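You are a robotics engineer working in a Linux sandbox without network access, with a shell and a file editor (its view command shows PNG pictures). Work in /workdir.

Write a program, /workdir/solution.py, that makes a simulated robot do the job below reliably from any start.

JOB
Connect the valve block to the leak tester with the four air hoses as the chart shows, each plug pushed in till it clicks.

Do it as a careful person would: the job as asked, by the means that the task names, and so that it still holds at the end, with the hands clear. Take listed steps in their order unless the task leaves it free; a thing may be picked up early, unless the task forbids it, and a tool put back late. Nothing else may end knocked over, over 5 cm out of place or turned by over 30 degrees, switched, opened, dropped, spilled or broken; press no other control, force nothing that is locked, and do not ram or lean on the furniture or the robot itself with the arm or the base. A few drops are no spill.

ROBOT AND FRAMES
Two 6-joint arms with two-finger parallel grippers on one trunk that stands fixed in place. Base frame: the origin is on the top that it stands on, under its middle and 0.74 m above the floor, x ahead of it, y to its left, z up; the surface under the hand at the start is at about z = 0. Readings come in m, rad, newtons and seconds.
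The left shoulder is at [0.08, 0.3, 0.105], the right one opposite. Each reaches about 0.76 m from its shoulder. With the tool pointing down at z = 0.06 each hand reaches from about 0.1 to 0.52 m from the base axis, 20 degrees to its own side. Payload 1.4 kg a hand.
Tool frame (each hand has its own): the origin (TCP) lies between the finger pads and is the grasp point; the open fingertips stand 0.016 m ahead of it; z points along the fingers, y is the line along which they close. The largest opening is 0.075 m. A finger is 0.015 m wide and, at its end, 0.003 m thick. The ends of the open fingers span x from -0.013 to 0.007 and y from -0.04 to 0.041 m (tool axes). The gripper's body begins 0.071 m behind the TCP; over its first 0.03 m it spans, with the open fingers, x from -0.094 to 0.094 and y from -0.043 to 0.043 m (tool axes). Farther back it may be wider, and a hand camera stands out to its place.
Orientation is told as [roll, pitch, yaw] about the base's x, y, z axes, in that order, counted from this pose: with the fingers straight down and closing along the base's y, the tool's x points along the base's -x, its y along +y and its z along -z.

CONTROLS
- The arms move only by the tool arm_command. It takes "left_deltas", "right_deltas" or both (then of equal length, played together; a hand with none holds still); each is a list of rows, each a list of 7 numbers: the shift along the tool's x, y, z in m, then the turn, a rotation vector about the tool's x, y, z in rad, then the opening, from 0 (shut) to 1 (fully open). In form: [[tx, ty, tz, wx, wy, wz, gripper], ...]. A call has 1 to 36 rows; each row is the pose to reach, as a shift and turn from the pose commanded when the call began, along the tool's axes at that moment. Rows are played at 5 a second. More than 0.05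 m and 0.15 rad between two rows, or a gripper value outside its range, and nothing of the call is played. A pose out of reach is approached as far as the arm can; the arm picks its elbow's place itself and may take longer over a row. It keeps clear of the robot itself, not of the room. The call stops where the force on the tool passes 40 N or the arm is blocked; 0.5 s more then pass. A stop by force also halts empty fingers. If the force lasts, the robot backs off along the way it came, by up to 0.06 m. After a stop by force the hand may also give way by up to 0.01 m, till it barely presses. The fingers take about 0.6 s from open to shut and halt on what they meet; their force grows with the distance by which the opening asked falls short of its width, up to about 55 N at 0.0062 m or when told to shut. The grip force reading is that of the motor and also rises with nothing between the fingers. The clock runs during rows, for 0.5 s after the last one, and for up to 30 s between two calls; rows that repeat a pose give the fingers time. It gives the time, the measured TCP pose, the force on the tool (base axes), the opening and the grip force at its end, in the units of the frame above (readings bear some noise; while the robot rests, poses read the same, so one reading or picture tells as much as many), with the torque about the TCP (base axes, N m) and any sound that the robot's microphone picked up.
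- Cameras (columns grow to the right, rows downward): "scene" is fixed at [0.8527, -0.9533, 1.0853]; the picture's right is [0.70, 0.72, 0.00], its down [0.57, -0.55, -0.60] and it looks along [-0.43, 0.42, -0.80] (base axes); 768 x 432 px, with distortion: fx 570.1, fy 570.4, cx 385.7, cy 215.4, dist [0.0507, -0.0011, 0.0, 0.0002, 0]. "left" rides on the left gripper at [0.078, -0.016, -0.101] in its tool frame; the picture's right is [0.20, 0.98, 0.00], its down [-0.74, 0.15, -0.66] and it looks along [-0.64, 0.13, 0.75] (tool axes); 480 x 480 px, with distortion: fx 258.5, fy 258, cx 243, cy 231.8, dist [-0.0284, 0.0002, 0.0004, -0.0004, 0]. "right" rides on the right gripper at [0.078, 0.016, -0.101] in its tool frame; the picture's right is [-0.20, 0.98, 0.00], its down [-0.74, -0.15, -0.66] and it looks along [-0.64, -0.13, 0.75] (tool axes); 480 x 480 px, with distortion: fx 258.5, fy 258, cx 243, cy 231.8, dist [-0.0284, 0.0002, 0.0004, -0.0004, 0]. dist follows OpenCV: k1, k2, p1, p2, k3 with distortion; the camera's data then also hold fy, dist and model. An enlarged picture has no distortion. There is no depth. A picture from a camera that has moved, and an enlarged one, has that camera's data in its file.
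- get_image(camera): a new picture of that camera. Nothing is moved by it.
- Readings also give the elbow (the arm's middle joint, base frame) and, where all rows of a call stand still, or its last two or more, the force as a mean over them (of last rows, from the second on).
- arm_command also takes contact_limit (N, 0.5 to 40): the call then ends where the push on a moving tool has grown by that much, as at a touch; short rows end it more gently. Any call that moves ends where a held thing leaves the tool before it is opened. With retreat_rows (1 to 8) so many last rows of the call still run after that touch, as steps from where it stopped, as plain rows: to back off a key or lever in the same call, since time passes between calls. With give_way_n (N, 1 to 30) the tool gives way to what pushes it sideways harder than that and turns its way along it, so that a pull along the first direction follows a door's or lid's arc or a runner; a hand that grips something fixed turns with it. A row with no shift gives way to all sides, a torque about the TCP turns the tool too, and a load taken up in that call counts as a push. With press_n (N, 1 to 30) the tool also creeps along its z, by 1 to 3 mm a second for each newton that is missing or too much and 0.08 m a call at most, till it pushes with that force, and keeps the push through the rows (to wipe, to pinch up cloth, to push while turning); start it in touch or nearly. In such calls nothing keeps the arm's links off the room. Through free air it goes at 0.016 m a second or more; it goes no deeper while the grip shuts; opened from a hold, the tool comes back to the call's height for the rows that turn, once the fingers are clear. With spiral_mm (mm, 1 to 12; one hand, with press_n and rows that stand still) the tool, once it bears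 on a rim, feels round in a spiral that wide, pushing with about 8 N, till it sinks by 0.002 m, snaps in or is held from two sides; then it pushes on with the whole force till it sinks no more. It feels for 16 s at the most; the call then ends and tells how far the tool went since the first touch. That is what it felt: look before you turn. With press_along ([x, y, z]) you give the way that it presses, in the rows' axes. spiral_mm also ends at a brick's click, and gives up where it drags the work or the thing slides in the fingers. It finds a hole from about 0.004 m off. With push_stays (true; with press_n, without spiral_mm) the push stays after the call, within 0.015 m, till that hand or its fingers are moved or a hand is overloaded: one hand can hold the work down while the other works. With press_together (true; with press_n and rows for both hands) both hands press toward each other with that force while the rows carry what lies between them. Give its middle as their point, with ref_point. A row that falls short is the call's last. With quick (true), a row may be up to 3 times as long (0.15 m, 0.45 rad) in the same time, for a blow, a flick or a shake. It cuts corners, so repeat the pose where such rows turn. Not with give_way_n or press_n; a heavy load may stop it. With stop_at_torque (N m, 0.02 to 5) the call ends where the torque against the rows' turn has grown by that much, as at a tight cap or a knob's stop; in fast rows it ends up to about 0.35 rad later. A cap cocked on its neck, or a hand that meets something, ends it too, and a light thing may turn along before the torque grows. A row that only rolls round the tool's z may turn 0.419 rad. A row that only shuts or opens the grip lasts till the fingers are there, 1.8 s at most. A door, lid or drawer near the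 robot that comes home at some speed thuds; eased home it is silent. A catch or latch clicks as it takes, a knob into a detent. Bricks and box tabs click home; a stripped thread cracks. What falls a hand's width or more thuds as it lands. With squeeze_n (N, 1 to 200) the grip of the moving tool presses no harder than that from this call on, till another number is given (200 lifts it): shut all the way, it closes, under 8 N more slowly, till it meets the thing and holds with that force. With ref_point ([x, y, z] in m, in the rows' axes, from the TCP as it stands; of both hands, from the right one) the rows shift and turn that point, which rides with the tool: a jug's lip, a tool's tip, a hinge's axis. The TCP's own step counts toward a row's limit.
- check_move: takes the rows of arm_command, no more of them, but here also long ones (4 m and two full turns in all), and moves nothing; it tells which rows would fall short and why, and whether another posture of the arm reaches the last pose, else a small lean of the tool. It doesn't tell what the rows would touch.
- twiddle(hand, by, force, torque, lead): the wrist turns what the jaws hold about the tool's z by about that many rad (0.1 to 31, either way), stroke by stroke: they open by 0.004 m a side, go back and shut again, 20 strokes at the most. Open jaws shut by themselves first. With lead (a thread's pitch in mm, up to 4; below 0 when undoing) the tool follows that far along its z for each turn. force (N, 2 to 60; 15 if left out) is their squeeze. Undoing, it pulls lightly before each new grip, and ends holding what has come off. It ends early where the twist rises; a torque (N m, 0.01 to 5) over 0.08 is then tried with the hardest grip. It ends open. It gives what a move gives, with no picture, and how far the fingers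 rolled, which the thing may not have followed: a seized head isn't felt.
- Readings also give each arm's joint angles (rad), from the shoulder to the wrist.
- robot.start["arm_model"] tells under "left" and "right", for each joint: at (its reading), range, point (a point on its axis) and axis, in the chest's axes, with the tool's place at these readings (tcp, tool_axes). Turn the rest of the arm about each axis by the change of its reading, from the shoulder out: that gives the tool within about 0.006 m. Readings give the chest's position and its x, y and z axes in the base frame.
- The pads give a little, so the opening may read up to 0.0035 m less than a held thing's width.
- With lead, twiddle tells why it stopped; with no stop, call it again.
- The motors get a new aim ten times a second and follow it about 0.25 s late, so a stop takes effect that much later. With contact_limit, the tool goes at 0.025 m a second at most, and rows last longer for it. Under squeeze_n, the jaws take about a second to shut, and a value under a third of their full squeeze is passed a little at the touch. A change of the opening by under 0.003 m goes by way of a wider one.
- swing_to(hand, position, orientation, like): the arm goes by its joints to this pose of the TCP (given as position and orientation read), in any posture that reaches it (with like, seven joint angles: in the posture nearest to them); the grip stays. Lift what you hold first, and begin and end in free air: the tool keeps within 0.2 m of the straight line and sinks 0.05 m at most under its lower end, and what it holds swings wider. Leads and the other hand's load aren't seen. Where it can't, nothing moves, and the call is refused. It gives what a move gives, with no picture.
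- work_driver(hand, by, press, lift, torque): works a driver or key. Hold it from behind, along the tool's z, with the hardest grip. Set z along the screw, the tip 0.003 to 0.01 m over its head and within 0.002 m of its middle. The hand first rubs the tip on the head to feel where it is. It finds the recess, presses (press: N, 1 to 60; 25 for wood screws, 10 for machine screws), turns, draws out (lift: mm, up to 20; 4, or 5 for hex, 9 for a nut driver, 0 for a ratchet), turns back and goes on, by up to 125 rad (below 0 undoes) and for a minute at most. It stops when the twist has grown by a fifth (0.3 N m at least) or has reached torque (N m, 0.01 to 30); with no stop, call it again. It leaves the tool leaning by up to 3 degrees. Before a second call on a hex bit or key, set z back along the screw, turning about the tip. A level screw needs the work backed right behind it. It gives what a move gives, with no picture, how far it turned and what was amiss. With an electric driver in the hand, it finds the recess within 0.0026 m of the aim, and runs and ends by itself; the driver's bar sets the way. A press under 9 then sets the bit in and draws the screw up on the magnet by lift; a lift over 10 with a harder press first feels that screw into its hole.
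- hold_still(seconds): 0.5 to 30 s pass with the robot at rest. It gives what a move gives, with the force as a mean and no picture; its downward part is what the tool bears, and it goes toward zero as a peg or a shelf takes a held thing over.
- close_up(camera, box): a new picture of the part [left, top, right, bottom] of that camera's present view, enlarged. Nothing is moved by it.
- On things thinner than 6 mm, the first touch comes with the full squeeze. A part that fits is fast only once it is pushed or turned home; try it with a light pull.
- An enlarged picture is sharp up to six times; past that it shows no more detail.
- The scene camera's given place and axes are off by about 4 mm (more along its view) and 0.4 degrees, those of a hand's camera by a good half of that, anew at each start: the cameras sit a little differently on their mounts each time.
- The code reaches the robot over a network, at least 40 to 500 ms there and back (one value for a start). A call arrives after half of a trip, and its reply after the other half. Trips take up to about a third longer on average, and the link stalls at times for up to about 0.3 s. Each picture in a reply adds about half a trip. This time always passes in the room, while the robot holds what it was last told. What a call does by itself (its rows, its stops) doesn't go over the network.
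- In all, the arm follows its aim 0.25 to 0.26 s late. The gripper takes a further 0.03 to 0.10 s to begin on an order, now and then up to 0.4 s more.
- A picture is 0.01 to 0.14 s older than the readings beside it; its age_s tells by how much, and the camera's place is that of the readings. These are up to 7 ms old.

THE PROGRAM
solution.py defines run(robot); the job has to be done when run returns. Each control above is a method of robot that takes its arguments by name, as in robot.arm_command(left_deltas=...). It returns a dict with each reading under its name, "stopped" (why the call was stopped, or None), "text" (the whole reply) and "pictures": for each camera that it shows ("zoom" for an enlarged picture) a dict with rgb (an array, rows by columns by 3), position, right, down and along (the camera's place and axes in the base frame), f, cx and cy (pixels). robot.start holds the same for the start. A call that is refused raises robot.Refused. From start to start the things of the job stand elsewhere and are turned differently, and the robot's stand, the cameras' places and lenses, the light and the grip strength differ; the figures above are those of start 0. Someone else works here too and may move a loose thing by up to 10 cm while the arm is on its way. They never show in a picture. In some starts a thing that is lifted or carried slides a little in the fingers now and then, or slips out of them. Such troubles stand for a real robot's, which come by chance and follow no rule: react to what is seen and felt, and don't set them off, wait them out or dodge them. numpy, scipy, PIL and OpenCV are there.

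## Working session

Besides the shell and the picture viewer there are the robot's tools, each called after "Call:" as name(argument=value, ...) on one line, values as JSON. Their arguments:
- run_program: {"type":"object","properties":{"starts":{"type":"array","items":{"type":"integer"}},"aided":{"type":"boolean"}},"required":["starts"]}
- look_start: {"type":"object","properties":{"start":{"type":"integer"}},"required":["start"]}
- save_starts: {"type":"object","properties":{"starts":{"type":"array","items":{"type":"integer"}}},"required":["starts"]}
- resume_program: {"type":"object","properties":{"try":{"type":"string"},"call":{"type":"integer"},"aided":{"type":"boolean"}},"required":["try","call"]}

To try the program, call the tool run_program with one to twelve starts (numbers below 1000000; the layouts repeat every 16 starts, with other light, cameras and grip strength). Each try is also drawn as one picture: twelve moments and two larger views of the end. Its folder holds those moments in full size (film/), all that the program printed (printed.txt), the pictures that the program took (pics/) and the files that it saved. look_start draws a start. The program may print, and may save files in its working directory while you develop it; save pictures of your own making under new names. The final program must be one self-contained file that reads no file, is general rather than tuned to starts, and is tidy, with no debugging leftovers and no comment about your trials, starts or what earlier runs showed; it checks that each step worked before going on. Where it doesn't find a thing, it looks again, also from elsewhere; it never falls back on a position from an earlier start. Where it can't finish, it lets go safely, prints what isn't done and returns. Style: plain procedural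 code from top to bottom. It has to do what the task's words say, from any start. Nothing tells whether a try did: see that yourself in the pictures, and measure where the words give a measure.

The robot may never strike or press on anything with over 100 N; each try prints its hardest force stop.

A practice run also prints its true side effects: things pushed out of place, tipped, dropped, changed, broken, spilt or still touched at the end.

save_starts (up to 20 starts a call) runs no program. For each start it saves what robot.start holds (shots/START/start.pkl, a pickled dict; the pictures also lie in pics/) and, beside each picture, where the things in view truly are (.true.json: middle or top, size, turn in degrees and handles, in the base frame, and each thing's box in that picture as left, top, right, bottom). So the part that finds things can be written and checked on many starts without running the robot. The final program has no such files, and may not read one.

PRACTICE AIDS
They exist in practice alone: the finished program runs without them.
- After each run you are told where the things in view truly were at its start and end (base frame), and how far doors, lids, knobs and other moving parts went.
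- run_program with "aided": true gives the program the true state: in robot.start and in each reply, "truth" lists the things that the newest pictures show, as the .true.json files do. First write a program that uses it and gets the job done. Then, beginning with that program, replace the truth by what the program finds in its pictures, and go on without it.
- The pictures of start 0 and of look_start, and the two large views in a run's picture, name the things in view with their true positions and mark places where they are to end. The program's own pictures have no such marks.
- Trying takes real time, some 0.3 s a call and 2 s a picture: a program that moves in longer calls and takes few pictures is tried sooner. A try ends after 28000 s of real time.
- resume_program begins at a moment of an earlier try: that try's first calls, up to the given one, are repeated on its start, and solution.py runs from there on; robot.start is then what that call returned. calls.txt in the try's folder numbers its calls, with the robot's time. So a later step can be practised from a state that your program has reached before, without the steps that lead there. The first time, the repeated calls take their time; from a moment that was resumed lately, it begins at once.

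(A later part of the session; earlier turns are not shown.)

```bash
cd /workdir/dev && cat p1_geom.py p2_motion.py
```

```text
"""Connect the valve block to the leak tester with four air hoses, as the chart shows.

A hand plugs in with its camera over the label strip of the unit. A plug that cannot be taken in the grip
needed for that is first laid down somewhere handier, by whichever hand reaches it.
"""
import itertools

import cv2
import numpy as np
from scipy.spatial.transform import Rotation

# ---------------------------------------------------------------- geometry

AHEAD, SIDE, UP = np.eye(3)
TOOL_DOWN = np.diag([-1.0, 1.0, -1.0])

PORT_STEP = 0.046       # between the ports of a unit; from one unit to the other it is twice that
PORT_HEIGHT = 0.045
PORT_PLACES = PORT_STEP * np.array([-1.5, -0.5, 0.5, 1.5])
PORTS = {"valve": ["FILL", "VENT", "CLAMP", "LIFT"], "tester": ["1", "2", "3", "4"]}
UNIT_PLACES = {"valve": -2.5 * PORT_STEP, "tester": 2.5 * PORT_STEP}

# What each unit fills, as low and high corners in its frame: from the middle of its ports, x out of its face.
UNIT_BOXES = {
    "valve": [((-0.11, -0.1, -0.05), (0.0, 0.1, 0.037)),
              ((-0.105, -0.085, 0.0), (-0.028, 0.085, 0.06)),
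              ((-0.105, -0.085, 0.0), (-0.073, 0.085, 0.086))],
    "tester": [((-0.11, -0.1, -0.05), (0.0, 0.1, 0.037)),
               ((-0.11, -0.018, 0.0), (-0.09, 0.018, 0.204)),
               ((-0.11, -0.022, 0.153), (-0.036, 0.022, 0.204))],
}


def unit(v):
    return np.asarray(v, float) / max(np.linalg.norm(v), 1e-12)


def wrap(angle):
    return (angle + np.pi) % (2 * np.pi) - np.pi


def level(heading):
    """Level unit vectors with these headings."""
    return np.stack([np.cos(heading), np.sin(heading), np.zeros_like(heading, float)], -1)


def heading_of(v):
    return np.arctan2(v[..., 1], v[..., 0])


def turn(vector):
    """Rotation matrix of a rotation vector."""
    return cv2.Rodrigues(np.asarray(vector, float))[0]


def turn_of(matrix):
    """Rotation vector of a rotation matrix."""
    return Rotation.from_matrix(matrix).as_rotvec()


def turns(axis, angles):
    """Rotation matrices about one axis."""
    cross, angles = np.cross(np.eye(3), axis), np.asarray(angles, float)[..., None, None]
    return np.eye(3) + np.sin(angles) * cross + (1 - np.cos(angles)) * cross @ cross


def applied(matrices, vectors):
    return (matrices @ np.asarray(vectors, float)[..., None])[..., 0]


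def placed(pose, points):
    """Points given in a pose's frame. A pose is a pair: origin and axes."""
    return pose[0] + np.asarray(points, float) @ pose[1].T


def chained(frame, pose):
    return placed(frame, pose[0]), frame[1] @ pose[1]


def relative(pose, frame):
    """The pose as seen from the frame."""
    return frame[1].T @ (pose[0] - frame[0]), frame[1].T @ pose[1]


def combinations(*values):
    """One array for each list of values, which together run through all their combinations."""
    return [grid.ravel() for grid in np.meshgrid(*values, indexing="ij")]


def camera_axes(pic):
    return np.array([pic["right"], pic["down"], pic["along"]]).T


def camera_pose(pic):
    return np.array(pic["position"]), Rotation.from_matrix(camera_axes(pic)).as_matrix()


def tool_axes(heading, pitch=0.0, roll=0.0):
    """Tool over a level line: camera side toward heading, fingers pitched that way, then rolled about the line."""
    return turns(UP, np.asarray(heading) - np.pi) @ turns(AHEAD, roll) @ turns(SIDE, pitch) @ TOOL_DOWN


# ---------------------------------------------------------------- arm model

JOINTS = [0, 1, 3, 4, 5, 6]
UPRIGHT = np.array([0, 0, 0, 0, np.pi / 2, 0])      # joint angles with the arm and the tool straight up
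LIMIT_MARGIN = 0.015
ROOM_BEHIND = 0.125                                 # between the robot's axis and the back of the bench
STRAIGHTEST_ELBOW = 0.58
ELBOW_RESERVE = np.array([0, 0, 0.06, 0, 0, 0])     # left out of plans, for corrections


def arm_model(start, hand):
    given = start["arm_model"][hand]
    chest = np.array(start["chest position"])
    low, high = np.array(given["range"])[JOINTS].T
    arm = {"at": np.array(given["at"])[JOINTS], "low": low + LIMIT_MARGIN, "high": high - LIMIT_MARGIN,
           "points": np.array(given["point"])[JOINTS] + chest,
           "axes": np.array([unit(given["axis"][j]) for j in JOINTS]),
           "tcp": np.array(given["tcp"]) + chest, "camera": [0.078, 0.016 if hand == "right" else -0.016, -0.101],
           "tool": Rotation.from_matrix(np.array(given["tool_axes"]).T).as_matrix()}
    arm["low"][2] = STRAIGHTEST_ELBOW
    arm["tcp"], arm["tool"], arm["points"], arm["axes"] = forward(arm, UPRIGHT)
    arm["at"] = UPRIGHT
    return arm


def forward(arm, q):
    """TCP, tool axes, and a point on and the axis of each joint, for one or many sets of joint angles."""
    q = np.asarray(q, float)
    R, shift = np.broadcast_to(np.eye(3), q.shape[:-1] + (3, 3)), np.zeros(3)
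    points, axes = [], []
    for k, (point, axis) in enumerate(zip(arm["points"], arm["axes"])):
        points.append(R @ point + shift)
        axes.append(R @ axis)
        R = R @ turns(axis, q[..., k] - arm["at"][k])
        shift = points[-1] - R @ point
    return R @ arm["tcp"] + shift, R @ arm["tool"], np.stack(points, -2), np.stack(axes, -2)


def inverse(arm, position, R):
    """Joint angles for one or many poses, limits aside. Out of reach, the elbow comes out straight."""
    base, shoulder, elbow, pitch_joint, yaw_joint, roll_joint = arm["points"]
    wrist_up = np.r_[roll_joint[:2], yaw_joint[2]]
    R = R @ arm["tool"].T
    wrist = position - R @ (arm["tcp"] - wrist_up) - base
    azimuth = heading_of(wrist)
    R = turns(UP, -azimuth) @ R
    pitch = np.arctan2(R[..., 0, 2], R[..., 2, 2]) % (2 * np.pi)
    yaw, roll = -np.arcsin(np.clip(R[..., 1, 2], -1, 1)), np.arctan2(R[..., 1, 0], R[..., 1, 1])
    upper, fore, hand, offset = [v[2] + 1j * v[0] for v in (elbow - shoulder, pitch_joint - elbow,
                                                           wrist_up - pitch_joint, shoulder - base)]
    reach = wrist[..., 2] + 1j * np.hypot(wrist[..., 0], wrist[..., 1]) - offset - hand * np.exp(1j * pitch)
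    cosine = (np.abs(reach) ** 2 - abs(upper) ** 2 - abs(fore) ** 2) / (2 * abs(upper * fore))
    bend = np.arccos(np.clip(cosine, -1, 1)) - np.angle(fore / upper)
    lean = np.angle(reach / (upper + fore * np.exp(1j * bend)))
    signs = np.sign(arm["axes"][range(6), [2, 1, 1, 1, 0, 2]])
    return arm["at"] + signs * np.stack([azimuth, lean, bend, pitch - lean - bend, yaw, roll], -1)


def slack(arm, q):
    """By how much the joint nearest to a limit stays inside it."""
    return np.minimum(q - arm["low"], arm["high"] - q).min(-1)


def fingertip_drop(R, opening):
    """How far the lowest corner of the fingers' ends lies below the TCP."""
    return np.maximum(-0.006 * R[..., 2, 0], 0.004 * R[..., 2, 0]) + (opening / 2 + 0.002) * np.abs(R[..., 2, 1]) \
        - 0.016 * R[..., 2, 2]


def arm_spheres(arm, q, opening):
    """Centres and radii of spheres that cover the arm."""
    tcp, tool, points, axes = forward(arm, q)
    half, hand = opening / 2, [arm["camera"] + [0.019], [0.04, 0, -0.118, 0.018], [-0.044, 0, -0.13, 0.035]]
    for side in (-1, 1):
        hand += [[0.001, side * half, 0.011, 0.005], [-0.001, side * (half + 0.002), -0.005, 0.007],
                 [-0.002, side * (half + 0.005), -0.02, 0.008], [-0.028, side * (half + 0.005), -0.024, 0.008]]
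        hand += [[x, side * (half + 0.019), z, 0.011] for x, z in
                 ((-0.004, -0.042), (-0.004, -0.062), (-0.045, -0.05), (-0.085, -0.065))]
        hand += [[x, side * 0.03, -0.088, 0.016] for x in (-0.008, -0.045, -0.08)]
    hand = np.array(hand)
    shoulder, elbow, pitch_joint, yaw_joint = (points[..., k:k + 1, :] for k in (1, 2, 3, 4))
    centres = [tcp[..., None, :] + hand[:, :3] @ np.swapaxes(tool, -1, -2),
               shoulder + (elbow - shoulder) * np.linspace(0.3, 1, 8)[:, None],
               elbow + (pitch_joint - elbow) * np.linspace(0.15, 1, 7)[:, None],
               yaw_joint + axes[..., 4:5, :] * np.array([[-0.04], [0.0], [0.04]])]
    return np.concatenate(centres, -2), np.r_[hand[:, 3], [0.06] * 8, [0.05] * 7, [0.04] * 3]


def clearance(arm, q, opening, boxes):
    """Least distance of the arm from the boxes (frame, low corner, high corner), the wall and the bench."""
    centres, radii = arm_spheres(arm, q, opening)
    least = np.min((centres[..., 2] - radii)[..., radii > 0.0075], axis=-1)      # the fingertips may touch the bench
    least = np.minimum(least, np.min(centres[..., 0] - radii, axis=-1) + ROOM_BEHIND)
    for frame, low, high in boxes:
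        local = (centres - frame[0]) @ frame[1]
        outside = np.maximum(np.maximum(low - local, local - high), 0)
        least = np.minimum(least, np.min(np.linalg.norm(outside, axis=-1) - radii, axis=-1))
    return least


# ---------------------------------------------------------------- motion

HANDS = ("left", "right")
FULL_OPENING = 0.075
JOINT_STIFFNESS = np.array([80.0, 80.0, 80.0, 10.0, 10.0, 10.0])
JOINT_PLAY = np.array([0.008, 0.024, 0.015, 0.018, 0.016, 0.020])   # how far friction lets each joint trail
PARKED = np.array([0, -0.42, 1.85, 1.47, np.pi / 2, 0])


def make_bot(robot):
    """The robot and what is known of it and of the bench.

    For each hand, "q" holds the joint angles as read and "aim" as commanded. "model" turns them into the poses
    of readings and commands, "arm" into true poses, such as "pose".
    """
    start = robot.start
    bot = {"robot": robot, "reading": start, "clicks": 0, "q": {}, "aim": {}, "pose": {},
           "row": None, "chart": None, "done": {}, "scene shift": np.zeros(3),
           "model": {hand: arm_model(start, hand) for hand in HANDS},
           "arm": {hand: arm_model(start, hand) for hand in HANDS},
           "mount": {hand: relative(read_pose(start, hand), camera_pose(start["pictures"][hand])) for hand in HANDS},
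           "opening": {hand: FULL_OPENING for hand in HANDS}, "bumps": {hand: [] for hand in HANDS},
           "lag": {hand: np.array([-JOINT_PLAY, JOINT_PLAY]) for hand in HANDS}}
    for hand in HANDS:
        note_pose(bot, hand, read_pose(start, hand))
    return bot


def read_pose(reading, hand):
    R = Rotation.from_euler("xyz", reading[hand + "_orientation"]).as_matrix() @ TOOL_DOWN
    return np.array(reading[hand + "_position"]), R


def note_pose(bot, hand, pose):
    bot["q"][hand] = inverse(bot["model"][hand], *pose)
    bot["pose"][hand] = forward(bot["arm"][hand], bot["q"][hand])[:2]


def call(bot, control, **arguments):
    reply = getattr(bot["robot"], control)(**arguments)
    if "right_position" in reply:
        bot["reading"] = reply
        for hand in HANDS:
            note_pose(bot, hand, read_pose(reply, hand))
    heard = [line for line in reply["text"].splitlines() if line.startswith("heard")]
    bot["clicks"] += any("snap" in line or "click" in line for line in heard)
    return reply


def reset_aim(bot, hand):
    """Make the commanded pose known again: the rows of arm_command count from it."""
    position, R = read_pose(bot["reading"], hand)
    bot["aim"][hand] = inverse(bot["model"][hand], position, R)
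    try:
        call(bot, "swing_to", hand=hand, position=position.tolist(), like=bot["reading"][hand + "_joint angles"],
             orientation=Rotation.from_matrix(R @ TOOL_DOWN).as_euler("xyz").tolist())
    except bot["robot"].Refused:
        pass


def play(bot, hand, steps, opening=None):
    """Command these joint angles, one set a row. Returns whether all of them were played."""
    if opening is not None:
        bot["opening"][hand] = opening
    model, grip = bot["model"][hand], float(np.clip(bot["opening"][hand] / FULL_OPENING, 0, 1))
    for first in range(0, len(steps), 36):
        part, start = steps[first:first + 36], forward(model, bot["aim"][hand])[:2]
        moves = [relative(forward(model, q)[:2], start) for q in part]
        reply = call(bot, "arm_command",
                     **{hand + "_deltas": [[*shift.tolist(), *turn_of(R).tolist(), grip] for shift, R in moves]})
        if reply["stopped"] or hand + " hand out of reach" in reply["text"]:
            reset_aim(bot, hand)
            return False
        bot["aim"][hand] = part[-1]
    return True


def play_route(bot, hand, route, opening=None):
    """Go through the joint angles, in rows short enough to be accepted."""
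    model, steps = bot["model"][hand], [bot["aim"][hand]]
    for goal in np.clip(route, model["low"] - ELBOW_RESERVE, model["high"]):
        for count in range(2, 100):
            leg = np.linspace(steps[-1], goal, count)
            tcp, R = forward(model, leg)[:2]
            cosines = (np.sum(R[1:] * R[:-1], axis=(1, 2)) - 1) / 2
            if np.linalg.norm(np.diff(tcp, axis=0), axis=1).max() < 0.048 and cosines.min() > np.cos(0.145):
                break
        steps += list(leg[1:])
    return play(bot, hand, steps[1:], opening)


def straight_route(arm, start, goal, step):
    """Joint angles along the straight line from one pose to another."""
    spin = turn_of(goal[1] @ start[1].T)
    count = int(max(1, np.ceil(np.linalg.norm(goal[0] - start[0]) / step), np.ceil(np.linalg.norm(spin) / 0.13)))
    return [inverse(arm, start[0] + (goal[0] - start[0]) * s, turn(spin * s) @ start[1])
            for s in np.arange(1, count + 1) / count]


def set_opening(bot, hand, opening):
    play(bot, hand, [bot["aim"][hand]], opening)
    return bot["reading"][hand + "_opening"]


def nudge(bot, hand, position, R, step=0.01, learn=True):
    """Short straight move to a pose. Each joint is led by as much as it was last seen to trail."""
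    lag, route = bot["lag"][hand], straight_route(bot["arm"][hand], bot["pose"][hand], (position, R), step)
    change = route[-1] - bot["q"][hand]
    moving, way = np.abs(change) > 0.0015, (change > 0).astype(int)
    lead = np.where(moving, lag[way, range(6)], bot["aim"][hand] - bot["q"][hand])
    done = play_route(bot, hand, [q + lead for q in route + route[-1:]])
    if done and learn:
        usual = (2 * way - 1) * JOINT_PLAY
        trail = np.clip(bot["aim"][hand] - bot["q"][hand], usual - JOINT_PLAY, usual + JOINT_PLAY)
        lag[way[moving], np.flatnonzero(moving)] = trail[moving]
    return done


def lean(arm, q, point, force):
    """Joint angles to command so that the soft arm, resting at q, pushes with that force at that point."""
    _, _, points, axes = forward(arm, q)
    return q + np.cross(axes, point - points) @ force / JOINT_STIFFNESS


def travel(bot, hand, goal, opening=None):
    """Go to these joint angles through free air, by the shortest of many routes that keeps off everything."""
    arm, random = bot["arm"][hand], np.random.default_rng(0)
    start, daring = bot["aim"][hand], np.linspace(0, 1, 240)[:, None, None]
    shares = (1 - daring) * [[1 / 3], [2 / 3]] + daring * np.sort(random.uniform(size=(240, 2, 6)), axis=1)
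    detours = daring * random.uniform([-0.3, -0.6, -0.8, -0.3, 0, 0], [0.2, 0.2, 0.3, 0.3, 0, 0], (240, 2, 6))
    vias = np.clip(start + (goal - start) * shares + detours, arm["low"], arm["high"])
    corners = np.concatenate([start + 0 * daring, vias, goal + 0 * daring], axis=1)
    q = np.array([np.interp(np.linspace(0, 3, 28), range(4), weights) for weights in np.eye(4)]).T @ corners
    tcp = forward(arm, q)[0]
    clear = clearance(arm, q, max(opening or 0, bot["opening"][hand], PLUG_WIDTH), obstacles(bot))
    clear = np.minimum(clear, tcp[..., 2] - 0.04)
    for bump in bot["bumps"][hand]:
        clear = np.minimum(clear, 0.1 * np.abs(q - bump)[..., :3].max(-1) - 0.01)
    wanted = np.minimum(0.035, np.minimum(*[clear[0, k] + 0.25 * np.linalg.norm(tcp - tcp[0, k], axis=-1)
                                            for k in (0, -1)]))
    length = np.linalg.norm(np.diff(tcp, axis=1), axis=-1).sum(1) + 0.1 * np.abs(np.diff(q, axis=1)).max(-1).sum(1)
    best = np.argmin(length + 30 * np.maximum(wanted - clear, 0).max(1))
    if clear[best].min() < min(0, *clear[0, [0, -1]]) - 0.003:
        return False
    arrived = play_route(bot, hand, corners[best, 1:], opening)
    if not arrived:
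        bot["bumps"][hand].append(bot["q"][hand])
    return arrived


def park(bot, hand):
    return np.abs(bot["aim"][hand] - PARKED).max() < 0.05 or travel(bot, hand, PARKED)
```

```bash
cd /workdir/dev && cat p3_vision.py; cut -c1-150 p0_labels.py | head -30; cat dbg.py x.py top.py st.sh step.sh
```

```text
# ---------------------------------------------------------------- pictures

def look(bot, camera, box=None):
    """A new picture, with the camera's place corrected as far as its error is known."""
    if box is None:
        reply = call(bot, "get_image", camera=camera)
    else:
        reply = call(bot, "close_up", camera=camera, box=[float(edge) for edge in box])
    pic = next(iter(reply["pictures"].values()))
    position, axes = camera_pose(pic)
    if camera in HANDS:
        tool = chained((position, axes), bot["mount"][camera])
        note_pose(bot, camera, tool)
        position, axes = chained(bot["pose"][camera], relative((position, axes), tool))
    else:
        position = position + bot["scene shift"]
    bot["picture"] = dict(pic, position=position, right=axes[:, 0], down=axes[:, 1], along=axes[:, 2])
    return bot["picture"]


def zoom_on(bot, camera, pic, points):
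    """An enlarged picture of that part of pic which shows the points."""
    pixels, size = project(pic, points), np.array(pic["rgb"].shape[1::-1])
    span = np.clip(np.ptp(pixels, axis=0), size / 6, size)
    low = np.clip((pixels.min(0) + pixels.max(0) - span) / 2, 0, size - span)
    return look(bot, camera, [*low, *(low + span)])


def box_corners(low, high):
    return np.array(list(itertools.product(*zip(low, high))))


def project(pic, points):
    local = (np.asarray(points, float) - pic["position"]) @ camera_axes(pic)
    xy = local[..., :2] / np.maximum(local[..., 2:], 1e-4)
    if "dist" in pic:
        k1, k2, p1, p2 = pic["dist"][:4]
        x, y = xy[..., 0], xy[..., 1]
        r2 = np.minimum(x * x + y * y, 4)
        radial = 1 + k1 * r2 + k2 * r2 * r2
        xy = np.stack([x * radial + 2 * p1 * x * y + p2 * (r2 + 2 * x * x),
                       y * radial + p1 * (r2 + 2 * y * y) + 2 * p2 * x * y], -1)
    return xy * [pic["f"], pic.get("fy", pic["f"])] + [pic["cx"], pic["cy"]]


def at_height(pic, pixels, height):
    """Where the rays through the pixels meet a level plane."""
    xy = (np.asarray(pixels, float) - [pic["cx"], pic["cy"]]) / [pic["f"], pic.get("fy", pic["f"])]
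    if "dist" in pic:
        xy = xy / (1 + pic["dist"][0] * np.sum(xy * xy, -1, keepdims=True))
    rays = np.concatenate([xy, np.ones_like(xy[..., :1])], -1) @ camera_axes(pic).T
    return pic["position"] + rays * (height - pic["position"][2]) / np.minimum(rays[..., 2:], -1e-3)


def sample(image, pixels):
    """The image's values at an array of pixels of any shape."""
    flat = np.asarray(pixels, np.float32).reshape(1, -1, 2)
    parts = [cv2.remap(image, flat[:, k:k + 30000], None, cv2.INTER_LINEAR, borderMode=cv2.BORDER_REPLICATE)
             for k in range(0, flat.shape[1], 30000)]
    return np.hstack(parts).reshape(np.shape(pixels)[:-1] + image.shape[2:])


def in_view(pic, pixels, margin=2):
    height, width = pic["rgb"].shape[:2]
    return np.all((pixels > margin) & (pixels < np.array([width, height]) - 1 - margin), axis=-1)


def behind_box(eye, points, low, high):
    """Which of the points a box hides from the eye."""
    rays = points - eye + 1e-9
    bounds = (low - eye) / rays, (high - eye) / rays
    enters, leaves = np.minimum(*bounds).max(-1), np.maximum(*bounds).min(-1)
    return (enters < leaves) & (leaves > 0) & (enters < 1)


def edge_samples(segments, step):
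    """Points and tangents along line segments."""
    points, tangents = [], []
    for a, b in segments:
        count = max(1, int(np.linalg.norm(b - a) / step))
        points += [a + (b - a) * (k + 0.5) / count for k in range(count)]
        tangents += [unit(b - a)] * count
    return np.array(points), np.array(tangents)


def edge_normals(pic, points, tangents):
    pixels = project(pic, points)
    along = project(pic, points + 1e-4 * tangents) - pixels
    along /= np.linalg.norm(along, axis=-1, keepdims=True)
    return pixels, np.stack([-along[..., 1], along[..., 0]], -1)


def fit_edges(pic, image, edges, pose, reaches, firmness):
    """Move a pose till its model edges lie on the picture's. Returns the pose and the share of edges that do.

    In a grey image the edges must be brighter to their right; in a colour image any step counts.
    firmness holds the turns about the pose's own axes near where they began.
    """
    origin, axes = pose
    for reach in reaches:
        points = placed((origin, axes), edges[0])
        pixels, normals = edge_normals(pic, points, edges[1] @ axes.T)
        seen = in_view(pic, pixels, reach + 2)
        if seen.sum() < 30:
            return pose, 0.0
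        points, pixels, normals = points[seen], pixels[seen], normals[seen]
        offsets = np.arange(-reach - 1, reach + 1.1, 0.5)
        profile = sample(image, pixels[:, None] + offsets[None, :, None] * normals[:, None])
        slope, offsets = profile[:, 2:] - profile[:, :-2], offsets[1:-1]
        slope = slope if slope.ndim == 2 else np.linalg.norm(slope, axis=-1)
        best = np.argmax(slope * (1 - 0.3 * (offsets / reach) ** 2), axis=1)
        peak = slope[np.arange(len(best)), best]
        crest = np.maximum(slope - 0.6 * peak[:, None], 0) * (np.abs(offsets - offsets[best, None]) <= 2)
        found = crest @ offsets / (crest.sum(1) + 1e-9)
        clear = (peak > 0.35 * np.median(peak)) & (np.abs(offsets[best]) < reach)
        middle = points.mean(0)
        moves = [np.broadcast_to(axis, points.shape) for axis in np.eye(3)]
        moves += [np.cross(axis, points - middle) for axis in axes.T]
        J = np.array([np.sum((project(pic, points + 1e-5 * move) - pixels) * normals, 1) / 1e-5 for move in moves]
                     + [np.ones(len(points))]).T      # the last unknown: by how much blur shifts all edges
        prior = np.diag([1e3, 1e3, 1e3, *firmness, 1 if image.ndim == 2 else 1e6])
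        turned = np.r_[0, 0, 0, turn_of(pose[1].T @ axes), 0]
        weight = clear * 1.0
        for _ in range(5):
            step = np.linalg.solve((J.T * weight) @ J + prior, (J.T * weight) @ found - prior @ turned)
            miss = found - J @ step
            weight = clear / (1 + (miss / (0.2 * reach)) ** 2)
        spin = turn(axes @ step[3:6])
        origin, axes = middle + step[:3] + spin @ (origin - middle), spin @ axes
    return (origin, axes), np.mean(clear & (np.abs(miss) < 0.35 * reaches[-1]))


# ---------------------------------------------------------------- the labels on the units

LABEL_HEIGHT = 0.037   # of the strip on top of a unit, over its ports


def label_outlines(name, shift=0.0):
    """Outlines of the strip and its print, in the unit's frame: from the middle of its ports, x out of its face."""
    return [np.c_[np.reshape(outline, (-1, 2)) * 1e-5 + [0, shift], np.full(len(outline) // 2, LABEL_HEIGHT)]
            for outline in LABELS[name]]


def outline_edges(outlines, step):
    return edge_samples([pair for outline in outlines for pair in zip(outline, np.roll(outline, -1, 0))], step)


def draw_outlines(outlines, cell, x_range, y_range):
    """A strip as it reads, in cells of that size: rows along the unit's x, columns along its y."""
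    corner = np.array([y_range[0], x_range[0]])
    size = np.round(np.array([x_range[1] - x_range[0], y_range[1] - y_range[0]]) / cell).astype(int)
    fine = np.zeros(size * 4, np.uint8)
    cv2.fillPoly(fine, [np.round(((outline[:, 1::-1] - corner) * 4 / cell - 0.5) * 16).astype(np.int32)
                        for outline in outlines], 255, shift=4)
    return cv2.resize(fine, None, fx=0.25, fy=0.25, interpolation=cv2.INTER_AREA).astype(np.float32)


def search_label(pic, outlines, pose, y_range, cell, spread, yaws, rises):
    """Rough poses near pose, best first, at which that stretch of the label matches the picture."""
    grey = pic["rgb"].astype(np.float32).mean(2)
    x_range = (-0.023 - 6 * cell, -0.005 + 6 * cell)
    template = cv2.GaussianBlur(draw_outlines(outlines, cell, x_range, y_range), (0, 0), 1.5)
    y, x = np.meshgrid(np.arange(y_range[0] - spread, y_range[1] + spread, cell) + cell / 2,
                       np.arange(x_range[0] - spread, x_range[1] + spread, cell) + cell / 2)
    grid = np.stack([x, y, np.full_like(x, LABEL_HEIGHT)], -1)
    pivot = np.array([np.mean(x_range), np.mean(y_range), LABEL_HEIGHT])
    matches = []
    for rise, yaw in itertools.product(rises, yaws):
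        axes = pose[1] @ turn(UP * yaw)
        origin = placed(pose, pivot) - axes @ pivot + UP * rise
        view = cv2.GaussianBlur(sample(grey, project(pic, placed((origin, axes), grid))), (0, 0), 1.5)
        scores = cv2.matchTemplate(view, template, cv2.TM_CCOEFF_NORMED)
        for _ in range(2):
            _, score, _, (column, row) = cv2.minMaxLoc(scores)
            matches.append((score, (origin + axes @ [row * cell - spread, column * cell - spread, 0], axes)))
            cv2.circle(scores, (column, row), int(0.015 / cell), -1, -1)
    return [match[1] for match in sorted(matches, key=lambda match: -match[0])]


def fit_label(pic, outlines, pose, boxes=()):
    """fit_edges for a label, leaving out what the boxes hide and what is seen at a grazing angle."""
    points, tangents = outline_edges(outlines, 0.0006)
    eye = relative(camera_pose(pic), pose)[0]
    shown = eye[2] - LABEL_HEIGHT > 0.35 * np.linalg.norm(points - eye, axis=1)
    for low, high in boxes:
        shown &= ~behind_box(eye, points, np.array(low), np.array(high))
    sharp = cv2.GaussianBlur(pic["rgb"].astype(np.float32).mean(2), (0, 0), 0.7)
    return fit_edges(pic, sharp, (points[shown], tangents[shown]), pose, (8, 6, 4, 3, 2, 2), (20, 20, 20))


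def find_label(pic, name, pose, near):
    """Pose of a unit as a hand camera's data make it appear, or None. It is expected at pose, the hand at near."""
    outlines, boxes = label_outlines(name), UNIT_BOXES[name][1:]
    centre = np.clip(((0.6 * near + 0.4 * pic["position"] - pose[0]) @ pose[1])[1], -0.06, 0.06)
    fits = [fit_label(pic, outlines, pose, boxes)]
    for tilt in (0, 0.1, -0.1):
        if max(share for _, share in fits) < 0.88:
            guesses = search_label(pic, outlines, (pose[0], pose[1] @ turn(AHEAD * tilt)),
                                   (max(-0.1, centre - 0.06), min(0.1, centre + 0.06)), 0.0005, 0.04,
                                   np.arange(-0.15, 0.16, 0.05), np.arange(-0.018, 0.02, 0.006))
            fits += [fit_label(pic, outlines, guess, boxes) for guess in guesses[:3]]
    found, share = max(fits, key=lambda fit: fit[1])
    return found if share > 0.8 else None


# ---------------------------------------------------------------- plugs

PLUG_FLATS = 0.01475    # across its eight-sided body, between the middles of the bevels
PLUG_BODY = 0.0256
PLUG_TIP = 0.015
TIP_RADIUS = 0.0031


def plug_corners():
    """Corners of the body's front face. A plug's frame lies in that face, x along the tip, z down."""
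    angles = np.pi / 8 + np.arange(8) * np.pi / 4
    return PLUG_FLATS / 2 / np.cos(np.pi / 8) * np.stack([0 * angles, np.sin(angles), -np.cos(angles)], -1)


def plug_edges(eye):
    """The edges of a gripped plug that show from eye, given in the plug's frame."""
    corners, side = plug_corners(), unit(np.cross(eye, AHEAD))
    facing = [unit(corners[k - 1] + corners[k]) @ unit(eye - corners[k]) > 0.1 for k in range(8)]
    segments = [(s * side * TIP_RADIUS + AHEAD * 0.002, s * side * TIP_RADIUS + AHEAD * 0.011) for s in (-1, 1)]
    for k in range(8):
        a, b = 0.9 * corners[k - 1] + 0.1 * corners[k], 0.1 * corners[k - 1] + 0.9 * corners[k]
        if (a + b) @ eye > 0 or abs((a + b) @ side) / 2 > TIP_RADIUS + 0.001:
            segments.append((a, b))
        if facing[k]:
            segments.append((a - AHEAD * PLUG_BODY, b - AHEAD * PLUG_BODY))
        sides_seen = int(facing[k]) + int(facing[(k + 1) % 8])
        if sides_seen:
            segments.append((corners[k] - AHEAD * 0.001, corners[k] - AHEAD * (0.012 if sides_seen == 2 else 0.005)))
    return edge_samples(segments, 0.0008)


def find_held_plug(pic, tool, pitch):
    """Pose of the gripped plug in the tool's frame, and the share of its edges seen; pitch is the expected one."""
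    image = np.sqrt(pic["rgb"].astype(np.float32) + 4)
    soft, sharp = cv2.GaussianBlur(image, (0, 0), 2.5), cv2.GaussianBlur(image, (0, 0), 1.2)
    places = placed(tool, np.mgrid[0.004:0.026:7e-4, -0.003:0.0031:1e-3, 0.001:0.0181:7e-4].reshape(3, -1).T)
    guesses = []
    for tilt, spin in itertools.product(pitch + np.arange(-0.3, 0.31, 0.1), (-0.26, 0, 0.26)):
        axes = tool[1] @ turn([0, tilt, 0]) @ turn([spin, 0, 0])
        edges = plug_edges((pic["position"] - placed(tool, [0.015, 0, 0.008])) @ axes)
        points = places[:, None] + edges[0][::3] @ axes.T
        pixels, normals = project(pic, points), edge_normals(pic, points[len(points) // 2], edges[1][::3] @ axes.T)[1]
        steps = np.linalg.norm(sample(soft, pixels + 2 * normals) - sample(soft, pixels - 2 * normals), axis=-1)
        score = np.minimum(steps, 1.5).mean(1)
        guesses.append((score.max(), edges, (places[score.argmax()], axes)))
    guesses.sort(key=lambda guess: -guess[0])
    fits = [fit_edges(pic, sharp, edges, pose, (8, 6, 4, 4), (300, 300, 1e4)) for _, edges, pose in guesses[:6]]
    pose, share = max(fits, key=lambda fit: fit[1])
    return relative(pose, tool), share


COLOURS = {"red": (2, 0.6), "yellow": (46, 0.6), "green": (138, 0.42), "blue": (220, 0.53)}   # hue, saturation
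PLUG_HEIGHT = 0.0075    # of its axis, as it lies on the bench


def colour_maps(pic):
    """For each hose colour, how much of it each pixel shows (0 to 1)."""
    rgb = cv2.GaussianBlur(pic["rgb"].astype(np.float32), (0, 0), 0.6)
    some = rgb[::4, ::4].reshape(-1, 3)
    greys = some[(np.ptp(some, axis=1) < 0.3 * some.max(1)) & (some.max(1) > 35)]
    if len(greys):
        white = np.median(greys, axis=0)
        rgb *= white.mean() / white
    chroma = (rgb @ np.array([1, -0.5 + 0.866j, -0.5 - 0.866j])) / (rgb.max(2) + 12)
    maps = {}
    for colour, (hue, saturation) in COLOURS.items():
        turned = chroma * np.exp(-1j * np.radians(hue)) / saturation
        off_hue = np.maximum(np.abs(turned.imag) - 0.15 * turned.real, 0)
        maps[colour] = np.clip(1.15 * (turned.real - 2 * off_hue) - 0.1, 0, 1).astype(np.float32)
    return maps


def pixels_per_metre(pic, points):
    return pic["f"] / np.maximum((points - pic["position"]) @ pic["along"], 0.02)


def plug_outlines(pic, centre, heading):
    """Outlines in the picture of the body and of the first bit of hose, for a plug whose body lies at centre."""
    ahead, side = level(heading), level(heading + np.pi / 2)
    angles = np.linspace(0, 2 * np.pi, 12, endpoint=False)[:, None]
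    ring = side * np.cos(angles) + UP * np.sin(angles)
    body = [centre + ahead * s * PLUG_BODY / 2 + ring * 0.0079 for s in (-1, 1)]
    hose = [centre - ahead * 0.023 + ring * 0.003, centre - ahead * 0.04 + ring * 0.003 - UP * 0.002]
    return [project(pic, np.vstack(part)) for part in (body, hose)]


def match_plug(pic, image, centre, headings, fineness):
    """The best match (score, centre, heading) of a lying plug within a centimetre of centre."""
    middle, zoom = project(pic, centre), fineness / pixels_per_metre(pic, centre)
    half, slack = int(0.04 * fineness), int(0.011 * fineness)
    offsets = np.arange(-half - slack, half + slack + 1) / zoom
    patch = sample(image, middle + np.stack(np.meshgrid(offsets, offsets), -1))
    best = (-1, centre, headings[0])
    for heading in headings:
        template = np.zeros((2 * half + 1, 2 * half + 1), np.uint8)
        body, hose = [cv2.convexHull(np.round(((outline - middle) * zoom + half) * 16).astype(np.int32))
                      for outline in plug_outlines(pic, centre, heading)]
        cv2.fillConvexPoly(template, hose, 180, shift=4)
        cv2.fillConvexPoly(template, body, 255, shift=4)
        template = cv2.GaussianBlur(template.astype(np.float32), (0, 0), 0.0005 * fineness)
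        _, score, _, place = cv2.minMaxLoc(cv2.matchTemplate(patch, template, cv2.TM_CCOEFF_NORMED))
        if score > best[0]:
            best = (score, at_height(pic, middle + (np.array(place) - slack) / zoom, centre[2]), heading)
    return best


def find_plugs(pic, image, places):
    """The plugs that lie at any of the places, best first: (score, centre of the body, heading of the tip)."""
    if not len(places):
        return []
    pixels = project(pic, places)
    circle = np.array([level(angle)[:2] for angle in np.arange(8) * np.pi / 4])
    rings = pixels[:, None] + circle * 0.005 * pixels_per_metre(pic, places)[:, None, None]
    thick = np.sort(sample(image, rings), axis=1)[:, 1:4].mean(1)
    plugs = []
    for _ in range(8):
        best = np.argmax(thick)
        if thick[best] < 0.45:
            break
        plug = match_plug(pic, image, places[best], np.radians(np.arange(0, 360, 15)), 1000)
        plug = match_plug(pic, image, plug[1], plug[2] + np.radians(np.arange(-16, 17, 2)), 2500)
        if plug[0] > 0.6 and all(np.linalg.norm(plug[1] - other[1]) > 0.013 for other in plugs):
            plugs.append(plug)
        thick[np.linalg.norm(pixels - pixels[best], axis=1) < 0.016 * pixels_per_metre(pic, places[best])] = 0
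    return sorted(plugs, key=lambda plug: -plug[0])


def bench_grid(low, high, height, step):
    x, y = np.meshgrid(np.arange(low[0], high[0], step), np.arange(low[1], high[1], step))
    return np.stack([x, y, np.full_like(x, height)], -1)


# Outlines of the label strips on top of the units, as x, y pairs in hundredths of a millimetre.
LABELS = {
    "valve": [
        [-2296, 9200, -496, 9200, -496, -9200, -2296, -9200],
        [-2024, -7328, -774, -7338, -755, -7323, -750, -7167, -779, -7128, -1679, -7103, -1807, -7088, -1989, -7088,
         -2019, -7079, -2043, -7093, -2053, -7113, -2053, -7299],
        [-2028, 7358, -1846, 7362, -1817, 7387, -1812, 7480, -1802, 7504, -1783, 7519, -769, 7529, -750, 7544, -740,
         7597, -745, 7749, -769, 7769, -1797, 7778, -1812, 7803, -1812, 7901, -1837, 7935, -2038, 7935, -2058, 7901,
         -2058, 7387],
        [-2024, 6442, -1310, 6462, -769, 6462, -750, 6482, -750, 6658, -769, 6682, -1065, 6677, -2033, 6697, -2053,
         6682, -2058, 6472],
        [-2033, 5836, -1930, 5836, -1886, 5845, -1674, 5845, -1640, 5860, -774, 5865, -755, 5885, -750, 5987, -755,
         6340, -774, 6354, -917, 6354, -932, 6345, -937, 6139, -951, 6095, -986, 6075, -1532, 6075, -1620, 6085, -1856,
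         6080, -2033, 6090, -2058, 6061, -2053, 5855],
        [-2033, 3531, -1837, 3545, -794, 3555, -774, 3570, -765, 3604, -765, 3736, -784, 3771, -1251, 3771, -1281,
         3800, -1301, 3986, -1325, 4035, -1409, 4103, -1468, 4128, -1571, 4138, -1832, 4133, -1930, 4103, -2009, 4040,
         -2038, 3986, -2058, 3898, -2058, 3570],
        [-1817, 3864, -1783, 3903, -1743, 3917, -1645, 3922, -1576, 3912, -1522, 3873, -1507, 3844, -1507, 3800, -1542,
         3771, -1802, 3771, -1827, 3795],
        [-2033, 2415, -779, 2435, -760, 2469, -765, 2616, -794, 2640, -1369, 2635, -1483, 2650, -1497, 2669, -1419,
         2704, -1296, 2718, -1040, 2777, -789, 2811, -765, 2846, -765, 2997, -774, 3022, -824, 3041, -1084, 3071,
         -1345, 3129, -1463, 3144, -1512, 3169, -1483, 3188, -1404, 3203, -789, 3208, -765, 3242, -769, 3394, -784,
         3408, -1851, 3408, -2033, 3418, -2058, 3389, -2058, 3076, -2048, 3036, -2028, 3017, -1522, 2963, -1438, 2939,
         -1399, 2904, -1438, 2885, -1542, 2865, -1940, 2826, -2038, 2806, -2058, 2772, -2058, 2444, -2048, 2425],
        [-2024, 1099, -1797, 1108, -779, 1108, -760, 1138, -760, 1593, -779, 1656, -760, 1696, -765, 1877, -789, 1896,
         -956, 1911, -976, 1945, -976, 2043, -946, 2082, -794, 2097, -769, 2116, -769, 2307, -794, 2322, -1178, 2278,
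         -1433, 2263, -2038, 2205, -2058, 2180, -2058, 1803, -2028, 1769, -883, 1671, -828, 1661, -809, 1647, -863,
         1627, -937, 1627, -956, 1608, -961, 1407, -976, 1363, -996, 1348, -2033, 1353, -2058, 1324, -2058, 1133,
         -2048, 1113],
        [-1650, 1999, -1566, 2024, -1217, 2063, -1187, 2058, -1168, 2028, -1168, 1960, -1192, 1926, -1571, 1955, -1635,


import builtins, pickle, time, traceback
LOG=open('log.txt','w'); T0=time.time()
def log(*a): builtins.print(*a,file=LOG,flush=True)
def mm(v): return (np.asarray(v)*1000).round(1).tolist()
def deg(R): return np.degrees(turn_of(R)).round(1).tolist()
NSNAP=[0]; TRUTH={}; NCALL=[0]; STEPS=[0]; MAXSTEPS=99
_call=call; LAST={}; _look=look
def look(bot,camera,box=None):
    p=_look(bot,camera,box); NSNAP[0]+=1; name='%03d_%s%s'%(NSNAP[0],camera[0],'' if box is None else 'z'); q=dict(p); q.pop('rgb')
    pickle.dump(dict(pic=q,read={k:v for k,v in bot['reading'].items() if k not in('pictures','arm_model','truth')},truth=LAST['r'].get('truth'),mount=bot['mount'],shift=np.zeros(3),row=bot['row'],chart=bot['chart'],done=dict(bot['done']),at={h:bot['arm'][h]['at'] for h in HANDS}),open(name+'.pkl','wb'))
    cv2.imwrite(name+'.png',p['rgb'][:,:,::-1]); log('    #%d pic'%NCALL[0],name,'')
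    if any('snap' not in e and 'heard' in e for e in LAST['extra']): log('!! ',LAST['extra'])
    return p
def call(bot,control,**a):
    t=time.time(); r=_call(bot,control,**a); NCALL[0]+=1
    if r.get('truth'): TRUTH['now']=r['truth']
    extra=[l[:230] for l in r['text'].split('\n') if not l.startswith(('left_','right_','chest','clock','right joints','left joints','stops so far'))]
    if control in('get_image','close_up'): LAST.update(r=r,extra=extra)
    else:
        h=a.get('hand') or ('left' if 'left_deltas' in a else 'right')
        log('    #%d t=%.1f (%.0fs) %s %s n=%d'%(NCALL[0],r['clock'],time.time()-t,control[:5],h[0],len(a.get(h+'_deltas',[]))),mm(bot['pose'][h][0]),'F',r[h+'_force'],'op',r[h+'_opening'],extra or '')
        if any('snap' not in e and not e.startswith('hardest press') for e in extra): log('!! ',extra)
    return r
_nudge=nudge
def nudge(bot,hand,position,R,*a,**k):
    q0=bot['q'][hand]; ok=_nudge(bot,hand,position,R,*a,**k); p,A=bot['pose'][hand]; q=inverse(bot['arm'][hand],p,A)
    log('      nudge miss',mm(p-position),deg(A@R.T),'dq',((q-q0)*1000).round().astype(int).tolist(),'trail',((bot['aim'][hand]-q)*1000).round().astype(int).tolist(),'q',q.round(2).tolist())
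    return ok
def true_near(p):
    T=[t for t in TRUTH.get('now',[]) if t['name'].endswith('hose plug')]
    t=min(T,key=lambda t:np.linalg.norm(np.array(t['centre'])-p),default=None)
    return ('true',t['name'][0],mm(t['centre']),t['tilt']) if t else ''
def watch(name,show,indent='  '):
    f=globals()[name]
    def g(*a,**k):
        r=f(*a,**k)
        try: log(indent+name,*show(r,*a))
        except Exception: log(indent+name,'?',traceback.format_exc()[-200:])
        return r
    globals()[name]=g
def thing_s(t): return t and '%s %s %d deg %.2f b%.2f'%(t['colour'],mm(t['centre'][:2]),np.degrees(t['heading']),t['score'],t['behind'])
def pose_s(R): return 'R(h,p,r)=%s'%np.degrees(Rotation.from_matrix(R@TOOL_DOWN).as_euler('ZXY'))[[0,2,1]].__add__([180,0,0]).round().tolist()
watch('locate_units',lambda r,bot:[r,bot['row'] and mm(bot['row'][0]),bot['row'] and deg(bot['row'][1]),mm(bot['scene shift'])],'')
watch('calibrate',lambda r,bot,h:[h,((UPRIGHT-bot['arm'][h]['at'])*1000).round().tolist()],'')
watch('learn_wiring',lambda r,bot:[r,bot['chart'] and mm(bot['chart'][0])],'')
watch('survey',lambda r,bot,c:[c]+['%s(%d,%d,%d,%.2f)'%(k[0],*(1000*p['centre'][:2]),np.degrees(p['heading']),p['score']) for k,v in bot['plugs'].items() for p in v],'')
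watch('plan_step',lambda r,*a:[r and (r[:2],r[2]['hand'],'cost %.2f op %.3f'%(r[2]['cost'],r[2]['opening']),thing_s(r[2]['thing']),pose_s(r[2]['pose'][1]),'-> roll %d'%np.degrees(r[3]) if r[1]=='plug in' else '-> %s %s'%(mm(r[3][0]),pose_s(r[3][1])))],'')
watch('sight',lambda r,bot,h,t,rad:[thing_s(r),true_near(t['centre'])])
watch('grip_on_bench',lambda r,bot,h,p,*a:[r,bot['reading'][h+'_opening'],'dz',mm(bot['pose'][h][0]-p),'F',bot['reading'][h+'_force']])
watch('find_held_plug',lambda r,*a:[mm(r[0][0]),deg(r[0][1]),'share %.2f'%r[1]],'    ')
watch('gripped_plug',lambda r,*a:[r and 'tip %s pitch %.1f ahead %.1f'%(mm(r[0]),np.degrees(r[1]),r[2]*1000)])
watch('sight_port',lambda r,bot,t:[r,mm(tip_place(bot,t)),'unit',mm(t['unit'][0]),deg(t['unit'][1]),'roll %d'%np.degrees(t['roll']),true_near(bot['pose'][t['hand']][0])])
watch('find_label',lambda r,*a:['%.2f n%d'%(max(SH),len(SH)),SH.clear() or ''],'    ')
SH=[]
_fl=fit_label
def fit_label(*a):
    r=_fl(*a)
    if len(a)>3: SH.append(r[1])
    return r
watch('bear',lambda r,bot,t,p,f:[f,mm(r),bot['reading'][t['hand']+'_force'],'clicks',bot['clicks']])
for n in('take','line_up','push_home','plug_in','put_back','lay_down'): watch(n,lambda r,*a:[r],' ')
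watch('travel',lambda r,*a:[r],'    ')
watch('do_step',lambda r,bot,*a:[r,'t=%.0f real=%.0f call=%d'%(bot['reading']['clock'],time.time()-T0,NCALL[0])],'')
BOT=[]; _mb=make_bot
def make_bot(r):
    BOT.append(_mb(r)); return BOT[0]
_next=next_step
def next_step(*a):
    STEPS[0]+=1
    return _next(*a) if STEPS[0]<=MAXSTEPS else None
_run=run
def run(robot):
    try:
        _run(robot); survey(BOT[0],'scene'); log('final')
    except Exception: log(traceback.format_exc()); builtins.print('crashed')
MAXSTEPS=20
from lib import *
import re
run=sys.argv[1]; which=[int(a) for a in sys.argv[2:]]
S=[]; pics=[]
for l in open('../runs/%s/log.txt'%run):
    m=re.match(r'\s+#(\d+) pic (\S+_sz?) ',l)
    if m: pics.append(m.group(2))
    if l.startswith('plan_step (('): S.append((pics[-3:],l))
    if l.startswith('final'): S.append((pics[-3:],''))
ims=[]
X,Y=np.meshgrid(np.arange(0.27,0.72,0.0018),np.arange(-0.78,0.25,0.0018),indexing='ij'); G=np.stack([X,Y,0*X+0.005],-1)
for n,(names,l) in enumerate(S,1):
    if which and n not in which: continue
    im=None
    for nm in names:
        d=load('../runs/%s/%s'%(run,nm)); p=dict(d['pic']); p['position']=p['position']+d['shift']; uv=project(p,G); v=sample(p['rgb'],uv); m=in_view(p,uv)
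        if im is None: im=v
        im[m]=v[m]
    im=(255*(im[:,:,::-1]/np.percentile(im,97)).clip(0,1)**0.8).astype(np.uint8).copy()
    px=lambda x,y:(int((y/1000+0.78)/0.0018),int((x/1000-0.27)/0.0018))
    m=re.search(r"\(\('(\w+)', (\d), '(\w+)'\), '([\w ]+)'\), '(\w+)'.*?\[(\S+), (\S+)\] ",l)
    if m:
        a=px(float(m.group(6)),float(m.group(7))); cv2.circle(im,a,10,(255,0,255),1)
        t=re.search(r'-> \[(\S+), (\S+),',l)
        if t: cv2.arrowedLine(im,a,px(float(t.group(1)),float(t.group(2))),(255,0,255),1,tipLength=0.05)
        cv2.putText(im,'%d %s%d %s %s %s'%(n,m.group(1)[0],int(m.group(2))+1,m.group(3),m.group(4),m.group(5)),(4,244),0,0.5,(255,255,255),1)
    ims.append(im)
while len(ims)%3: ims.append(0*ims[0])
cv2.imwrite('../view/a.png',np.vstack([np.hstack(ims[k:k+3]) for k in range(0,len(ims),3)]))
#!/bin/bash
# one line a step
python3 - "$@" <<'P'
import sys,re
for run in sys.argv[1:]:
    print('==',run); cur=None; n=0
    for l in open('/workdir/runs/%s/log.txt'%run):
        l=l.rstrip().replace("'","")
        if l.startswith('plan_step'):
            m=re.match(r'plan_step \(\(\((\w+), (\d), (\w+)\), ([\w ]+)\), (\w+), cost (\S+) op \S+ \w+ \[(\S+), (\S+)\] (\S+) deg (\S+) b(\S+), R\(h,p,r\)=\[(\S+), (\S+), (\S+)\], (.*)',l)
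            if not m: print('-',end=''); continue
            g=m.groups(); n+=1; lay=re.findall(r'-?[\d.]+',g[14].replace('->',''))
            cur=['%2d %s%d %s %s %s c%s (%.0f,%.0f,%s) b%s [%.0f %.0f %.0f]>%s'%(n,g[0][0],int(g[1])+1,g[2][0],g[3].split()[1],g[4][0],g[5],float(g[6]),float(g[7]),g[8],g[10][2:],float(g[11]),float(g[12]),float(g[13]),','.join('%.0f'%float(x) for k,x in enumerate(lay) if k!=2))]
        elif l.startswith('do_step'): print(' '.join(cur),'OK' if 'True' in l else 'FAIL',l.split()[2],l.split()[4][4:])
        elif cur is not None:
            if l.startswith('  sight None'): cur.append('nosight')
            elif l.startswith('  grip_on_bench'): cur.append('g' if 'True' in l else 'g!'+l.split()[2])
            elif l.startswith('  gripped_plug None'): cur.append('noplug')
            elif l.startswith('  sight_port False'): cur.append('nolabel')
            elif l.startswith(' line_up False'): cur.append('L!')
            elif l.startswith(' push_home'): cur.append('P' if 'True' in l else 'P!')
            elif l.startswith('    travel False'): cur.append('travel!')
            elif l.startswith('!!') and not re.fullmatch(r'!! +\[(heard: snap, )?stops so far: \d+, the hardest at \d+ N\]',l): cur.append('{'+l[5:45]+'}')
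            elif l.startswith('Traceback'): print('CRASH')
P
#!/bin/bash
# step.sh run n [level]: the log of one step, compact
python3 - "$@" <<'P'
import sys,re
run,N=sys.argv[1],int(sys.argv[2]); lev=int(sys.argv[3]) if len(sys.argv)>3 else 0
n=0; pic=''; out=[]
for l in open('/workdir/runs/%s/log.txt'%run):
    l=l.rstrip().replace("'","").replace(', ',',')
    if l.startswith('plan_step (('): n+=1
    if n!=N or l.startswith(('survey','plan_step None')) or re.fullmatch(r'!! +\[(heard: snap,)?stops so far.*N\]',l): continue
    l=re.sub(r'\[stops so far: \d+,the hardest at \d+ N\]','',l)
    m=re.match(r'\s+#(\d+) pic (\S+)',l)
    if m: pic=m.group(2); continue
    if l.startswith('    '):
        if lev>=2 or (lev==1 and ('find_held' in l or '#' in l)): print(l[:170])
        continue
    if l.startswith('  sight_port'):
        m=re.match(r'  sight_port (\w+) (\S+) unit (\S+) (\S+) roll (\S+) \(true,(\w),\[(\S+)\],(\S+)\)',l)
        if m: l='  %s%s %s u%s T%s %s'%(pic[:3],'' if m.group(1)=='True' else '?',m.group(2),m.group(4),m.group(7).replace('.0',''),m.group(8))
    elif l.startswith(('  sight ','  gripped')): l='  '+pic+l[1:]
    elif l.startswith('  bear'):
        p=l.split(); print('      ^bear',p[1],'F',p[3],'c',p[5]) if lev else None; continue
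    print(l[:170])
    if l.startswith('do_step'): break
P
```

```bash
cd /workdir/dev && python3 top.py 018_start46 && cp ../view/a.png ../view/b.png && python3 top.py 018_start43 8 9 10 11 12 13 14 15 16
```

```text
(no output)
```

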